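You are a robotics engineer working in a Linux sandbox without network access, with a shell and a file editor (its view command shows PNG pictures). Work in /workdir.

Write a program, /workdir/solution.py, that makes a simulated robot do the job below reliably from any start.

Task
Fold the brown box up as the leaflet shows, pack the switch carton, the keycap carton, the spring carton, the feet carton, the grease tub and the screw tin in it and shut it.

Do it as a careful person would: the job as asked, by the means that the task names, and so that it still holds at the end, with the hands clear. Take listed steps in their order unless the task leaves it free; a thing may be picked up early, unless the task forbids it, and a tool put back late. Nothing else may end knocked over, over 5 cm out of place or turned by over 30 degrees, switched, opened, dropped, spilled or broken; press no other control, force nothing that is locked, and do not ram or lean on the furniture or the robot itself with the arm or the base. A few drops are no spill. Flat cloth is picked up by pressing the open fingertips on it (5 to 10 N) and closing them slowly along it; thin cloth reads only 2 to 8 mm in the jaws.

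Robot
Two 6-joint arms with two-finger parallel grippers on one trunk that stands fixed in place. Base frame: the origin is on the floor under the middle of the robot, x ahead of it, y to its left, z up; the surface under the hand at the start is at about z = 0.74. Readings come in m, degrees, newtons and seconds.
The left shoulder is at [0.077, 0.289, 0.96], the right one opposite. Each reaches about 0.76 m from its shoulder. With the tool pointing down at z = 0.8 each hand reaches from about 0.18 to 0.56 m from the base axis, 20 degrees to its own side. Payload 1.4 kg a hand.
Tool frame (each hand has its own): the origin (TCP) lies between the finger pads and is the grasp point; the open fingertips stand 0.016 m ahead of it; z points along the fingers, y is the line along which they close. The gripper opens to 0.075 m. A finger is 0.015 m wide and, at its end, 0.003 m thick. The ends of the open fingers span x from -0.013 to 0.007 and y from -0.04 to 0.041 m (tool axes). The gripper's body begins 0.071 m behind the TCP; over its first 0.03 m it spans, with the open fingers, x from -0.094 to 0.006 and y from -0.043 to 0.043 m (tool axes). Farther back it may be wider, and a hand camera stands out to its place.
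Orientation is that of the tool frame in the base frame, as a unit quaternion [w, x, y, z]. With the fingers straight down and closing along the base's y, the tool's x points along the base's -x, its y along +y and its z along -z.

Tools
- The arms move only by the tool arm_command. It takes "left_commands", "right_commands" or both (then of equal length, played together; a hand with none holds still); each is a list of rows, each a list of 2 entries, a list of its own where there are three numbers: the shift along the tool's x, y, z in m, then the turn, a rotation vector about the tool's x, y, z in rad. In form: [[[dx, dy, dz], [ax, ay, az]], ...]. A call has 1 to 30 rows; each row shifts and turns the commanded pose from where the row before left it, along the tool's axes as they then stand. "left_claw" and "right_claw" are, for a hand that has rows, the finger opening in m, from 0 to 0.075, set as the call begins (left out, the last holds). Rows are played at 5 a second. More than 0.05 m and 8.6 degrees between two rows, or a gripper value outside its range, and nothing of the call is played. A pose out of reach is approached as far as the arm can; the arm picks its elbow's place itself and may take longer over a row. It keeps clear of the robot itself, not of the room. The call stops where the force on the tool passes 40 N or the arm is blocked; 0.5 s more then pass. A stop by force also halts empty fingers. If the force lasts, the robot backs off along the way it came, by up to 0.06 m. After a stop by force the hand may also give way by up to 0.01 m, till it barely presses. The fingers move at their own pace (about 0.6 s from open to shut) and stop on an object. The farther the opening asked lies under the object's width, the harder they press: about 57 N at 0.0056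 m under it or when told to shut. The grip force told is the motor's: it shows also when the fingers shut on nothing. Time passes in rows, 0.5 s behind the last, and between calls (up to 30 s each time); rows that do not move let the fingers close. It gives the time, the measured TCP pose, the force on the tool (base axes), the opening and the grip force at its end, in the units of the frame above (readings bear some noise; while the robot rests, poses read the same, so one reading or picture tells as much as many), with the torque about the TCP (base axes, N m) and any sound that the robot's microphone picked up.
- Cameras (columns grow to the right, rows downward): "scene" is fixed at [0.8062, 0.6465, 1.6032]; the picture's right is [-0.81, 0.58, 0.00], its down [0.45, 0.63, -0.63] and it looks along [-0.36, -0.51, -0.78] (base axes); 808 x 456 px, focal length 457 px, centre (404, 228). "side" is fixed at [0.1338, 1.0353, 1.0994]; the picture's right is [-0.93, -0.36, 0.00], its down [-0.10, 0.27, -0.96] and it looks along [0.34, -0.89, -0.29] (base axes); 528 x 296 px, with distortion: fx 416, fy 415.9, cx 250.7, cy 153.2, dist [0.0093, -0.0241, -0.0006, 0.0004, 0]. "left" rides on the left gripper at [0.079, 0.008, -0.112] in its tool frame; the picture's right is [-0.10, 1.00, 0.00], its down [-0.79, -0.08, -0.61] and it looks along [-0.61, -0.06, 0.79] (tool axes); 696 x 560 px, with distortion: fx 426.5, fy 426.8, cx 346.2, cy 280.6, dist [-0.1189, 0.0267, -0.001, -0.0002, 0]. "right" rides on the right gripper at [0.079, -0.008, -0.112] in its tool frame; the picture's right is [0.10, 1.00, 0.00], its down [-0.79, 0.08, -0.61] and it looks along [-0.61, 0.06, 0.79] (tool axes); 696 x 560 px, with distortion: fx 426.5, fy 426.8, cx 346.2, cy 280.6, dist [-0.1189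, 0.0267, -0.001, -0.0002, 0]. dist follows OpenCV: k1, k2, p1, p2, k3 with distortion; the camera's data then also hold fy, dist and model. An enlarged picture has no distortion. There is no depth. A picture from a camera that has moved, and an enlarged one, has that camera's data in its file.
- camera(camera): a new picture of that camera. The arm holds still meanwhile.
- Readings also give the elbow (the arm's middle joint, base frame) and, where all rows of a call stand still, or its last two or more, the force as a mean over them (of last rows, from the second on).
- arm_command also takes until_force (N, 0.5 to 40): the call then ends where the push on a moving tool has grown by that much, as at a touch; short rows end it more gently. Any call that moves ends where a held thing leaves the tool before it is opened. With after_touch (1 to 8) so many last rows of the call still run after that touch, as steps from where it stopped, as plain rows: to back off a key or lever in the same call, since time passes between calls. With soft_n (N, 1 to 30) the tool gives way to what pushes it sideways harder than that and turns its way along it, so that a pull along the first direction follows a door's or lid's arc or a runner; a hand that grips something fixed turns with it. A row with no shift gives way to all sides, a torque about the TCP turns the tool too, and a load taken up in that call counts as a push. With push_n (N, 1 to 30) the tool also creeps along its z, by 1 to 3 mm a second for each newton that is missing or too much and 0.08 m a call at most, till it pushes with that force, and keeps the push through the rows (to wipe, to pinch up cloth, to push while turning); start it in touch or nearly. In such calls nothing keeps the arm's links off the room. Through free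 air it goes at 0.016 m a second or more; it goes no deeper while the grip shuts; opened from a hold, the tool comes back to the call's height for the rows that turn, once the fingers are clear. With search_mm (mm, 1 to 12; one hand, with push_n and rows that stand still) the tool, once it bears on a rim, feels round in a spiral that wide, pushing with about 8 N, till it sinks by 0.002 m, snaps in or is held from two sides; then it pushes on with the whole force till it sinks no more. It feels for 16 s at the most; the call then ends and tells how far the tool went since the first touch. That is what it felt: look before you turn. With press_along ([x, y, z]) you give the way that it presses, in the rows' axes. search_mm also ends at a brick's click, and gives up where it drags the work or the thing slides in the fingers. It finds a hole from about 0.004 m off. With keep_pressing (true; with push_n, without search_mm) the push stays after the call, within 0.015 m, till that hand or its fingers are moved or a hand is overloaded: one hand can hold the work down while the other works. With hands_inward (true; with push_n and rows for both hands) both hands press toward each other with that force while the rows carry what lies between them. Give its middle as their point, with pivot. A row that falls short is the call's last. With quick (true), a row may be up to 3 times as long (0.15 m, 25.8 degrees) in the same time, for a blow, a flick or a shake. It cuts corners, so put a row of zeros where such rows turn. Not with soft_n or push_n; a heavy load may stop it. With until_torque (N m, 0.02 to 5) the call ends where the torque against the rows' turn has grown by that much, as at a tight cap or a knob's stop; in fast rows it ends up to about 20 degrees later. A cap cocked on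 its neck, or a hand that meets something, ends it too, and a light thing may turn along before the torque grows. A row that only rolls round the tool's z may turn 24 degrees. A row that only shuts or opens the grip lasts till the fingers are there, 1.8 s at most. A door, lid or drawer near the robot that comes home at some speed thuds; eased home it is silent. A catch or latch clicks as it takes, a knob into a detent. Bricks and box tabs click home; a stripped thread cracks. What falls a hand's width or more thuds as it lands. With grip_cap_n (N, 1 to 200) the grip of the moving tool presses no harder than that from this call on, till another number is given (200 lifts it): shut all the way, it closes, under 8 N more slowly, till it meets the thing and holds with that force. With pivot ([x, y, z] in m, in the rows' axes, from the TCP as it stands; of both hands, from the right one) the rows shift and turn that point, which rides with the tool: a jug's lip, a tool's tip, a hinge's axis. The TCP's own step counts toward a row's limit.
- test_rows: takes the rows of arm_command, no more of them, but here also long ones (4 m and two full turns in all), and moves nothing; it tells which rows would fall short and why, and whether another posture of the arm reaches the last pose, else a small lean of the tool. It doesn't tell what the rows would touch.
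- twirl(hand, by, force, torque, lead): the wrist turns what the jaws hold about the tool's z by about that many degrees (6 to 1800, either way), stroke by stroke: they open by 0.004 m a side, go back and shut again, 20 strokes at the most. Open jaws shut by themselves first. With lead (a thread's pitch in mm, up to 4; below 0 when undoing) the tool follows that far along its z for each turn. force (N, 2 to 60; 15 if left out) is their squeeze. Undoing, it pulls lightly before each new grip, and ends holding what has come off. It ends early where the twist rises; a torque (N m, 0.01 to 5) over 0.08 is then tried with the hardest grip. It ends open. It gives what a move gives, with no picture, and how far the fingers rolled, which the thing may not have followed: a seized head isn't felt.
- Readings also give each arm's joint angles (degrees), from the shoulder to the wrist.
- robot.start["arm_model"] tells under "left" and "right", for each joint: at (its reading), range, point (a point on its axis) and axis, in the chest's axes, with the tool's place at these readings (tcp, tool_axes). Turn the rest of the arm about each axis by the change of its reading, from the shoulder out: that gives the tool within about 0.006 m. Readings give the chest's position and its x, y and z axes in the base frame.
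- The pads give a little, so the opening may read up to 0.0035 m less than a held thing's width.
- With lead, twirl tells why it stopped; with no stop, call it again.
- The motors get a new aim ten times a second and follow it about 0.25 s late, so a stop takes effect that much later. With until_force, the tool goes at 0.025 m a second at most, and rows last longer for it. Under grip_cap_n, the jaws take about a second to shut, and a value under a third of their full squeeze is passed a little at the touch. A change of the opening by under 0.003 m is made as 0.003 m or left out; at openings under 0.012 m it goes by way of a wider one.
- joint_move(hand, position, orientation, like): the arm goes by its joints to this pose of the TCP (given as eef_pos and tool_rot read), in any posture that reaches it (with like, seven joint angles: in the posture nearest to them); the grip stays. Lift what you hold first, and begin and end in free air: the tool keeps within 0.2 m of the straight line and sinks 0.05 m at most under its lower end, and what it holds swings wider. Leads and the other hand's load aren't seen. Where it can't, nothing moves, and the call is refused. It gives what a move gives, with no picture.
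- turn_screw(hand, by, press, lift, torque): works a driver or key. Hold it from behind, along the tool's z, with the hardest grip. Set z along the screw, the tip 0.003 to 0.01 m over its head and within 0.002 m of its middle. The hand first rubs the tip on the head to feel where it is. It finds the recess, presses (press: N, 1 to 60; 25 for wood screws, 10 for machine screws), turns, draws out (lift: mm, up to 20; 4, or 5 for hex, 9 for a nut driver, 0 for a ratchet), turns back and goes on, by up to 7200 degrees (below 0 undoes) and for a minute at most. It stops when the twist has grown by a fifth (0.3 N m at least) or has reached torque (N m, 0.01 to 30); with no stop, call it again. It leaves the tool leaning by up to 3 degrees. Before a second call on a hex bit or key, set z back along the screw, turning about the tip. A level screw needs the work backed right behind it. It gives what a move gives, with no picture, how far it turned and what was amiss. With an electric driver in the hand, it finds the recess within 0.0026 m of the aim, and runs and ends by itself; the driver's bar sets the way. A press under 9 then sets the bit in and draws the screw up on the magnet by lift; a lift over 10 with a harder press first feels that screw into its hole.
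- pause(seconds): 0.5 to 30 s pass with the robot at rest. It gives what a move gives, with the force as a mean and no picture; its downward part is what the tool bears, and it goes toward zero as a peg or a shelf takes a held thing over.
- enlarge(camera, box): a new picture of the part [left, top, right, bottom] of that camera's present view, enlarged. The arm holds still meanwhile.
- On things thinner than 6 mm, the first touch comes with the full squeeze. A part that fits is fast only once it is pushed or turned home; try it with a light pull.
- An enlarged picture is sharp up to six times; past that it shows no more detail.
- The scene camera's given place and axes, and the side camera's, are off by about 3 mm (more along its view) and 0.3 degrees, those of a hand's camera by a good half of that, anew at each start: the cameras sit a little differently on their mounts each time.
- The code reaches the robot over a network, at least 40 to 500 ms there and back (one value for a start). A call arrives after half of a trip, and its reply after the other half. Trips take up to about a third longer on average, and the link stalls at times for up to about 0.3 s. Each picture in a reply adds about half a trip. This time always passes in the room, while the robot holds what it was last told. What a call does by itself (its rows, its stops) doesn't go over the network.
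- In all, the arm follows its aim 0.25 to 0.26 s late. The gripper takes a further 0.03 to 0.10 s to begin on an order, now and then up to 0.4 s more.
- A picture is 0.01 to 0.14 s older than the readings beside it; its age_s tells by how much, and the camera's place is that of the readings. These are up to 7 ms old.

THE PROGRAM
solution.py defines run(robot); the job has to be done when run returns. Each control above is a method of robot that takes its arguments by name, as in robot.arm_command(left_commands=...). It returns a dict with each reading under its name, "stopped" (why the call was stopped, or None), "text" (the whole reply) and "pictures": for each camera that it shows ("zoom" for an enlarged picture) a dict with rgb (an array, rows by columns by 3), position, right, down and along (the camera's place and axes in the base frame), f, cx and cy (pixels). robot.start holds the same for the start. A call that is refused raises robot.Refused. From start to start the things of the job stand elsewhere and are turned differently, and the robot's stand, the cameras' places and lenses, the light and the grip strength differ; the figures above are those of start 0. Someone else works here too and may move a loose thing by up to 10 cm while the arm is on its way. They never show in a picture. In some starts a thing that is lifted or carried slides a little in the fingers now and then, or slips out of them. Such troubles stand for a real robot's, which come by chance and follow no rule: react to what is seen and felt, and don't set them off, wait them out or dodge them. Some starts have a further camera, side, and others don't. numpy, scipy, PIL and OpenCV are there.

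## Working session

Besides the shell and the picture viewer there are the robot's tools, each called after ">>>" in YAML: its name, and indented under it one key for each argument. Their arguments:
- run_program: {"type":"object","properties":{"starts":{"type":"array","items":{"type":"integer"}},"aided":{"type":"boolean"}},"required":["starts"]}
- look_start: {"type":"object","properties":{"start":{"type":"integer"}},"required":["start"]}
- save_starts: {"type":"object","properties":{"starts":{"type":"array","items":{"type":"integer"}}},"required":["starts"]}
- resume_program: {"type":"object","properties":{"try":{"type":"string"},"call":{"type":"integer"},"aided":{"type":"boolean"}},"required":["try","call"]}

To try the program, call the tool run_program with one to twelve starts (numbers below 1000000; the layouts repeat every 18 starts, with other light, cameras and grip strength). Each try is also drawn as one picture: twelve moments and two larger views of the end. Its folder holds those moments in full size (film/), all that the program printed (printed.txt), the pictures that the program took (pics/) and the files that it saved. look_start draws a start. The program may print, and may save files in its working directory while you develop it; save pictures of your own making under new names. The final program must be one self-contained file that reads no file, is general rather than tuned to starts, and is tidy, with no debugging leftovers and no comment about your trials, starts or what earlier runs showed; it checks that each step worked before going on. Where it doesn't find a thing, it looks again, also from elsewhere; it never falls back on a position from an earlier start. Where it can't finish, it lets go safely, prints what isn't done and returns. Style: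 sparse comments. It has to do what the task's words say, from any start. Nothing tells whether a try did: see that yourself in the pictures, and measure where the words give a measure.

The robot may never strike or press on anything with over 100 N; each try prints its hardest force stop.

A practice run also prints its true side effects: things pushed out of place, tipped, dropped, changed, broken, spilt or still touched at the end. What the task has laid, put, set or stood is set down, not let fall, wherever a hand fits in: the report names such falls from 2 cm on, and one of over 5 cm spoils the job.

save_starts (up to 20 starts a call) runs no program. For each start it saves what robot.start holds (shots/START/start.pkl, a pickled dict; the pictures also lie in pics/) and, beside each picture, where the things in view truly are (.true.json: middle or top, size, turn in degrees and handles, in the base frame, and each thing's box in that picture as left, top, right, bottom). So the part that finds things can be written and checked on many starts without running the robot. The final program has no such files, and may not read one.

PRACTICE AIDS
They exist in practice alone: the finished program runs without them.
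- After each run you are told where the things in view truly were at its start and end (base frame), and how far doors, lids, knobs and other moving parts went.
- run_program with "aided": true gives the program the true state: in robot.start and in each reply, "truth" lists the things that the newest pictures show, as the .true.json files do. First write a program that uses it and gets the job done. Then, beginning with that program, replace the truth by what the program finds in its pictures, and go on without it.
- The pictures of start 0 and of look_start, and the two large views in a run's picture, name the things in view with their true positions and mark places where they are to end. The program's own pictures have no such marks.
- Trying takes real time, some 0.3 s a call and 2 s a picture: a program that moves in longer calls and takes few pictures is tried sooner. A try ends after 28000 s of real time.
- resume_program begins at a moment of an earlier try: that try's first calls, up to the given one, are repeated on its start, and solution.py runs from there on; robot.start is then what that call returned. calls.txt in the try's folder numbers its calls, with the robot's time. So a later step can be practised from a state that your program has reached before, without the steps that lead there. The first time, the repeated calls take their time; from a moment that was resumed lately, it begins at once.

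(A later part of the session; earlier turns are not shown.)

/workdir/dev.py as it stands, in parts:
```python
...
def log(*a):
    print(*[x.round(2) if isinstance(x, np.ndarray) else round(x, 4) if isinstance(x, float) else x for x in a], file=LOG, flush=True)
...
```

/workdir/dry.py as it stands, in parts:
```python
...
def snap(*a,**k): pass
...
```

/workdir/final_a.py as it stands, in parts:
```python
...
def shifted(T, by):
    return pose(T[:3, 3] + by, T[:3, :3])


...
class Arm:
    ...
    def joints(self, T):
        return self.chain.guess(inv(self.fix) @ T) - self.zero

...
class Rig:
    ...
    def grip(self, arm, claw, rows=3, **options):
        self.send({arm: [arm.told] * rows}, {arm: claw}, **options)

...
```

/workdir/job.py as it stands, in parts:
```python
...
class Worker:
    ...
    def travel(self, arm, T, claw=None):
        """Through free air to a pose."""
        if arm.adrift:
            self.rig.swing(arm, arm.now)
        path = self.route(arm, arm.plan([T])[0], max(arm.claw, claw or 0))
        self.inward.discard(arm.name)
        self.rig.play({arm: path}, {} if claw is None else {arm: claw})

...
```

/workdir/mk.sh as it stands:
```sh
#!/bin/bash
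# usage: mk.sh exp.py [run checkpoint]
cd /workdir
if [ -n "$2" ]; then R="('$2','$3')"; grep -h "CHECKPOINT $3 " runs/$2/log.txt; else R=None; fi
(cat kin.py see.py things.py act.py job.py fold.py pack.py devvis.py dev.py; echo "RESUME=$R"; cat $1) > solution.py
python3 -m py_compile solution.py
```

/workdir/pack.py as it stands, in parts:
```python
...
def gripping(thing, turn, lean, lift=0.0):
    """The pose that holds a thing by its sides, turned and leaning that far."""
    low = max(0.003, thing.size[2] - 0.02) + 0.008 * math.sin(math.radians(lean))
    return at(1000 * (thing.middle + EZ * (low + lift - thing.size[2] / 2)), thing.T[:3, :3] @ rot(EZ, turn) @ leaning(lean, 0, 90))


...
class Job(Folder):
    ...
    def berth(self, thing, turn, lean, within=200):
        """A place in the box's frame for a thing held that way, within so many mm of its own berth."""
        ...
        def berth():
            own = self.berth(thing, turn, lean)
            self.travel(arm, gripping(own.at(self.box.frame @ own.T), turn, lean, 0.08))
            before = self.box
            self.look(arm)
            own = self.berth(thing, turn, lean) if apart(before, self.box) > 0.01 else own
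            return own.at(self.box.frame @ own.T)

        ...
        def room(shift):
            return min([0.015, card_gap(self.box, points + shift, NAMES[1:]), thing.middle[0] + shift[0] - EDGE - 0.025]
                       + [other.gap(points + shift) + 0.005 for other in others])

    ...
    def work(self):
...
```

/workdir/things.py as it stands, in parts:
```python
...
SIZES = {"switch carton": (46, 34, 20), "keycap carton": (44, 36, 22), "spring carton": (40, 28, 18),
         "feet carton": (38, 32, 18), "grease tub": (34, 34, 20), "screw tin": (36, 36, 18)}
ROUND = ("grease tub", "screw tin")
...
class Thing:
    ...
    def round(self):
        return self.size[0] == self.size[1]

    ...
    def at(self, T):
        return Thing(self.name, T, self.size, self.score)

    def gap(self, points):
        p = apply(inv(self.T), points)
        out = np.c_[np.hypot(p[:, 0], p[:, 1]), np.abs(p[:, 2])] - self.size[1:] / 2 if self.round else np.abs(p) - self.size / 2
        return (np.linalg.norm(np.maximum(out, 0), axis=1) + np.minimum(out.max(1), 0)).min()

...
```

```bash
cd /workdir && cat things.py && grep -n "def " job.py act.py
```

```text
# ---------------------------------------------------------------- the things to pack

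SIZES = {"switch carton": (46, 34, 20), "keycap carton": (44, 36, 22), "spring carton": (40, 28, 18),
         "feet carton": (38, 32, 18), "grease tub": (34, 34, 20), "screw tin": (36, 36, 18)}
ROUND = ("grease tub", "screw tin")
BARE = "the underside of a round one"
RING = np.array([rot(EZ, degrees) @ EX for degrees in range(0, 360, 10)])
BOARD = 0.012
PITCH = 0.002
WHITE = math.log(255 + 12)
GROUND = np.stack(np.meshgrid(np.arange(0.25, 0.68, PITCH), np.arange(-0.45, 0.32, PITCH), [TABLE + 0.024], indexing="ij"), -1)[:, :, 0]


class Thing:
    def __init__(self, name, T, size=None, score=0.0):
        self.name, self.T, self.score = name, T, score
        self.size = np.array(SIZES[name]) / 1000 if size is None else size

    @property
    def middle(self):
        return self.T[:3, 3]

    @property
    def top(self):
        return apply(self.T, EZ * self.size[2] / 2)

    @property
    def tilted(self):
        return self.T[2, 2] < 0.9

    @property
    def round(self):
        return self.size[0] == self.size[1]

    def width(self, turn):
        """How wide it is in a hand that is turned that far from its length."""
        return self.size[1 if self.round else 1 - turn % 180 // 90]

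    def at(self, T):
        return Thing(self.name, T, self.size, self.score)

    def gap(self, points):
        p = apply(inv(self.T), points)
        out = np.c_[np.hypot(p[:, 0], p[:, 1]), np.abs(p[:, 2])] - self.size[1:] / 2 if self.round else np.abs(p) - self.size / 2
        return (np.linalg.norm(np.maximum(out, 0), axis=1) + np.minimum(out.max(1), 0)).min()

    def edges(self):
        """Samples of the edges in its own frame: point, direction, and the normals of both faces that meet there."""
        half, out = self.size / 2, []
        if self.round:
            out = [(d * half[0] + EZ * half[2], np.cross(EZ, d), EZ, -EZ) for d in RING]
        else:
            for a, b in itertools.product((EX, -EX, EY, -EY), (EY, -EY, EZ, -EZ)):
                along = np.cross(a, b)
                if along.any() and not (b[1] and a[1]):
                    n = round(abs(along @ self.size) / 0.004)
                    out += [((a + b + along * (2 * k + 1 - n) / n) * half, along, a, b) for k in range(n)]
        return map(np.array, zip(*out))


def tint(light, look):
    """Higher by about 1 where a picture has the colour of that look: white for the round things, grey for their undersides."""
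    r, g, b = np.moveaxis(light, -1, 0)
    if look == BARE:
        return light.min(-1) + 2 - (np.abs(r - b - 0.12) + np.abs(r + b - 2 * g)) / 0.3
    if look in ROUND:
        # Near the top of its range a picture flattens the differences in brightness.
        return (light.min(-1) + 0.7 * np.exp(8 * (light.min(-1) - WHITE))) / 0.6
    return {"switch carton": (r - g - 0.8 * np.abs(g - b)) / 0.6, "keycap carton": (b - r - 0.15) / 0.5,
            "spring carton": (2 * g - b - r - 0.15 - 2 * np.maximum(g - r, 0)) / 0.55, "feet carton": (g - np.maximum(r, b)) / 0.25}[look]


def patches(view, look):
    """The middles of patches on the table that have that look and about a thing's size."""
    uv = view.pixels(GROUND)
    shown, colour = view.shows(uv), tint(view.sample(view.light, uv), look)
    if look in ROUND + (BARE,):
        filled = np.where(shown, colour.clip(0, 10.6), np.median(colour[shown]) if shown.any() else 0)
        colour = colour - cv2.medianBlur((24 * filled).astype(np.uint8), 35) / 24
    mask = cv2.morphologyEx(((colour > 0.5) & shown).astype(np.uint8), cv2.MORPH_CLOSE, np.ones((3, 3)))
    _, _, stats, middles = cv2.connectedComponentsWithStats(cv2.morphologyEx(mask, cv2.MORPH_OPEN, np.ones((2, 2))))
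    area = stats[:, 4] * (1000 * PITCH) ** 2
    return [GROUND[0, 0] + PITCH * np.r_[middles[i][::-1], 0] for i in np.argsort(-area)
            if i and 130 < area[i] < 3600 and stats[i, 2:4].max() * PITCH < 0.1][:6]


def circle(view, middle, radius, R=np.eye(3)):
    uv = view.pixels(middle + radius * RING @ R.T)
    return view.sample(view.light, uv[:, None])[:, 0][view.shows(uv) | ~view.shows(uv).any()]


def footing(view, middle):
    """The height of what a thing stands on: the board's mat is grey, the table and the card are brown."""
    light = circle(view, middle - 0.018 * EZ, 0.036)
    return TABLE + (BOARD if np.mean(light[:, 0] - light[:, 2] < 0.24) > 0.4 else CARD / 2)


def outline_scores(view, maps, thing, shifts):
    """How well the thing's edges show, for each shift of it."""
    points, along, first, second = thing.edges()
    R, points = thing.T[:3, :3], apply(thing.T, points)
    faces = np.array([((view.T[:3, 3] - points) * (normal @ R.T)).sum(1) > 0 for normal in (first, second)])
    points, along, outer = points[faces.any(0)], along[faces.any(0)] @ R.T, ~faces.all(0)[faces.any(0)]
    uv = view.pixels(points)
    tangent = view.pixels(points + 0.001 * along) - uv
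    out = np.c_[-tangent[:, 1], tangent[:, 0]]
    out *= np.sign((out * (uv - view.pixels(thing.top if thing.round else thing.middle))).sum(1))[:, None]
    uv = view.pixels(points + shifts[:, None])
    score = map_score(view, maps[0], uv[:, outer], out[outer]) + map_score(view, maps[1], uv, out)
    top = view.pixels(apply(thing.T, block((-0.42, 0.42), (-0.42, 0, 0.42), (0.5,)) * thing.size) + shifts[:, None])
    coloured = np.where(view.shows(top), tint(view.sample(view.light, top), thing.name) > 0.4, 1).mean(1)
    return score / (view.shows(uv).sum(1) + 0.3 * len(points)) * (0.5 + 0.5 * coloured)


def lies(name, look):
    """The ways in which a thing may lie, the likeliest first: size, tilt, turns and weight."""
    size, turns = np.array(SIZES[name]) / 1000, range(0, 180, 5)
    if look == BARE:
        return [(size, 0, [0], 1)] + [(size, tilt, range(0, 360, 15), 0.85) for tilt in (35, 62, 90)]
    if name in ROUND:
        return [(size, 0, [0], 1), (size * [0.8, 0.8, 1], 0, [0], 1), (size[[0, 2, 1]], 0, turns, 0.75)]
    return [(size, 0, turns, 1), (size[[1, 2, 0]], 0, turns, 0.75), (size[[0, 2, 1]], 0, turns, 0.75)]


def find_things(view, name, near=None, look=None, others=()):
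    """Where the picture shows things of this look, the clearest first: apart from the others, and within 0.05 m of near."""
    look = look or name
    middles = [m for m in patches(view, look) if near is None or np.linalg.norm((m - near)[:2]) < 0.05]
    if not middles:
        return []
    blur = 0.001 * view.f[0] / np.linalg.norm(middles[0] - view.T[:3, 3])
    grey = edge_maps(view, blur)
    maps = edge_maps(view, blur, 0.6 * tint(view.light, look)), 0.7 * np.maximum(grey, np.roll(grey, 6, 0))
    grid = np.array([(a, b, 0) for a in np.arange(-0.021, 0.022, 0.0015) for b in np.arange(-0.021, 0.022, 0.0015)])

    def best_fit(middle, shifts):
        foot, best = footing(view, middle), Thing(name, pose(middle))
        for size, tilt, turns, weight in lies(name, look) if len(shifts) else ():
            for turn in turns if len(turns) == 1 or best.score < (1.3 if tilt else 0.9) * weight else ():
                R = rot(EZ, turn) @ rot(EY, tilt)
                thing = Thing(name, pose([*middle[:2], foot + np.abs(R[2]) @ size / 2], R), size)
                scores = weight * outline_scores(view, maps, thing, shifts)
                if scores.max() > best.score:
                    best = Thing(name, shifted(thing.T, shifts[scores.argmax()]), None if thing.round else size, scores.max())
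        if name in ROUND:
            inside, outside = (tint(circle(view, best.top, radius, best.T[:3, :3]), look) for radius in (0.009, 0.03))
            best.score *= np.clip((np.percentile(inside, 60) - np.percentile(outside, 75)) / 0.42, 0, 1)
        return [best] if best.score > (0.42 if name not in ROUND else 0.86 if near is None and foot < TABLE + CARD else 0.72) else []

    found = []
    for middle in middles:
        for thing in best_fit(middle, grid):
            found.append(thing)
            # Two round things that touch make one patch.
            if name in ROUND and np.linalg.norm((thing.middle - middle)[:2]) > 0.008:
                found += best_fit(middle, grid[np.linalg.norm((middle + grid - thing.middle)[:, :2], axis=1) > 0.03])
    found = [thing for thing in found if all(np.linalg.norm(thing.middle - other.middle) > 0.024 for other in others)]
    return sorted(found, key=lambda thing: -thing.score)


def shine(view, thing):
    """How much a round thing's rim differs from its label: little for the tub, much for the tin."""
    rim, label = (circle(view, thing.top, radius).mean(1) for radius in (0.0155, 0.011))
    return np.median(np.abs(rim - np.percentile(label, 70)))
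job.py:10:def leaning(degrees, toward, y):
job.py:16:def at(point, R, tip=TIP):
job.py:21:def crease(box, name):
job.py:28:def width(name):
job.py:33:def polar(r, degrees, along=0.0):
job.py:37:def astride(degrees, lean, flip):
job.py:43:def corner(lean, y=0.0):
job.py:48:def settled(rest, held, seconds):
job.py:53:def sweep(turn):
job.py:58:def stride(a, b, step):
job.py:62:def card_gap(box, points, names):
job.py:77:    def __init__(self, robot):
job.py:88:    def other(self, arm):
job.py:91:    def gap(self, *args, **more):
job.py:94:    def gaps(self, arm, q, opening, box=None, touched=(), other=None):
job.py:115:    def choose(self, options, touched, what, avoid=None):
job.py:147:    def route(self, arm, goal, opening):
job.py:153:        def clear(q):
job.py:158:        def grow(tree, q):
job.py:181:    def travel(self, arm, T, claw=None):
job.py:189:    def make_room(self):
job.py:196:    def approach(self, arm, aim, **spreads):
job.py:206:    def withdraw(self, arm, by=0.045):
job.py:213:    def home(self, arm):
job.py:216:    def vantage(self, arm, names):
job.py:227:    def pause(self, seconds):
job.py:232:    def find_blank(self):
job.py:250:    def survey(self):
job.py:289:    def calibrate(self, views):
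job.py:296:        def placed(x):
job.py:299:        def misses(x):
job.py:319:    def overview(self, room=1.7):
job.py:324:    def look(self, *arms, afar=False, **spreads):
job.py:355:    def weigh(self, arm, spots, force, avoid=None):
job.py:357:        def tool(way, lift=0.0):
job.py:378:    def unweigh(self):
job.py:384:    def rest(self, arm, inward=True, points=None):
job.py:391:        def cost(option):
act.py:10:def surface(solids, step=0.009):
act.py:37:def between(A, B, u):
act.py:42:def line(A, B, step=0.03, degrees=7.0):
act.py:49:def shifted(T, by):
act.py:53:def spine(joints):
act.py:60:    def __init__(self, name, start):
act.py:72:    def update(self, reply):
act.py:78:    def restart(self, q=None):
act.py:84:    def true(self, q):
act.py:88:    def now(self):
act.py:92:    def goal(self):
act.py:96:    def miss(self):
act.py:100:    def joints(self, T):
act.py:103:    def room(self, q):
act.py:108:    def plan(self, path):
act.py:121:    def lag(self):
act.py:127:    def aim(self):
act.py:135:    def give(self, way):
act.py:141:    def missing(self, way):
act.py:145:    def bow(self):
act.py:149:    def advance(self, q, push):
act.py:155:    def bones(self, q):
act.py:162:    def solids(self, q):
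act.py:167:    def cloud(self, q, opening):
act.py:173:    def hull(self, poses=None):
act.py:183:    def __init__(self, robot):
act.py:190:    def call(self, control, **arguments):
act.py:205:    def send(self, aims, claws, **options):
act.py:239:    def play(self, paths, claws=None, pushes=None, **options):
act.py:260:    def move(self, arm, *goals, step=0.03, degrees=7.0, claw=None, push=None, **options):
act.py:266:    def press(self, arm, push, rows=2):
act.py:269:    def track(self, arm, T, ways, claw=None, share=0.0):
act.py:279:    def grip(self, arm, claw, rows=3, **options):
act.py:282:    def settle(self, arm, within=0.0008, tries=4):
act.py:293:    def swing(self, arm, T):
act.py:302:    def picture(self, name, around=None, size=None):
```

```bash
cd /workdir && cat > e97.py <<'EOF'
def experiment(job):
    rng = np.random.default_rng(int(1e5 * abs(job.start0['right_eef_pos'][0])) + int(1e4 * abs(job.start0['right_contact_force'][0])))
    victims = {str(rng.choice(ROUND)), str(rng.choice(list(SIZES)))}
    log('VICTIMS', victims)
    plain, rig, arm = job.stow, job.rig, job.right
    def stow(thing, turn, lean):
        if thing.name in victims:
            victims.discard(thing.name)
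            own = job.berth(thing, turn, lean)
            there = own.at(job.box.frame @ own.T)
            for _ in range(6):
                u = rng.choice([rng.uniform(0.0, 1), rng.uniform(0.6, 1.0)])
                T = shifted(gripping(there, turn, lean, 0.08), (1 - u) * (thing.middle - there.middle) * [1, 1, 0] + np.r_[rng.normal(size=2) * 0.01, 0])
                if arm.room(arm.joints(T)) > 2 and job.gap(arm, arm.joints(T), arm.claw) > 0.005:
                    job.travel(arm, T)
                    break
            log('INJECT', thing.name, round(u, 2))
            rig.grip(arm, arm.opening + 0.003, 3); rig.grip(arm, 0.0, 7)
            if arm.opening > 0.012:
                rig.grip(arm, arm.opening + 0.008, 3); rig.grip(arm, 0.0, 7)
            snap(job, 'dropped ' + thing.name, (0, -80, 0), size=0.45)
            log('DROPPED', [{k: v for k, v in x.items() if k in ('centre', 'tilt', 'top')} for x in rig.truth if x['name'] == thing.name])
        return plain(thing, turn, lean)
    job.stow = stow
    job.work()
    snap(job, 'end', size=0.4)
EOF
./mk.sh e97.py
```

```text
(no output)
```

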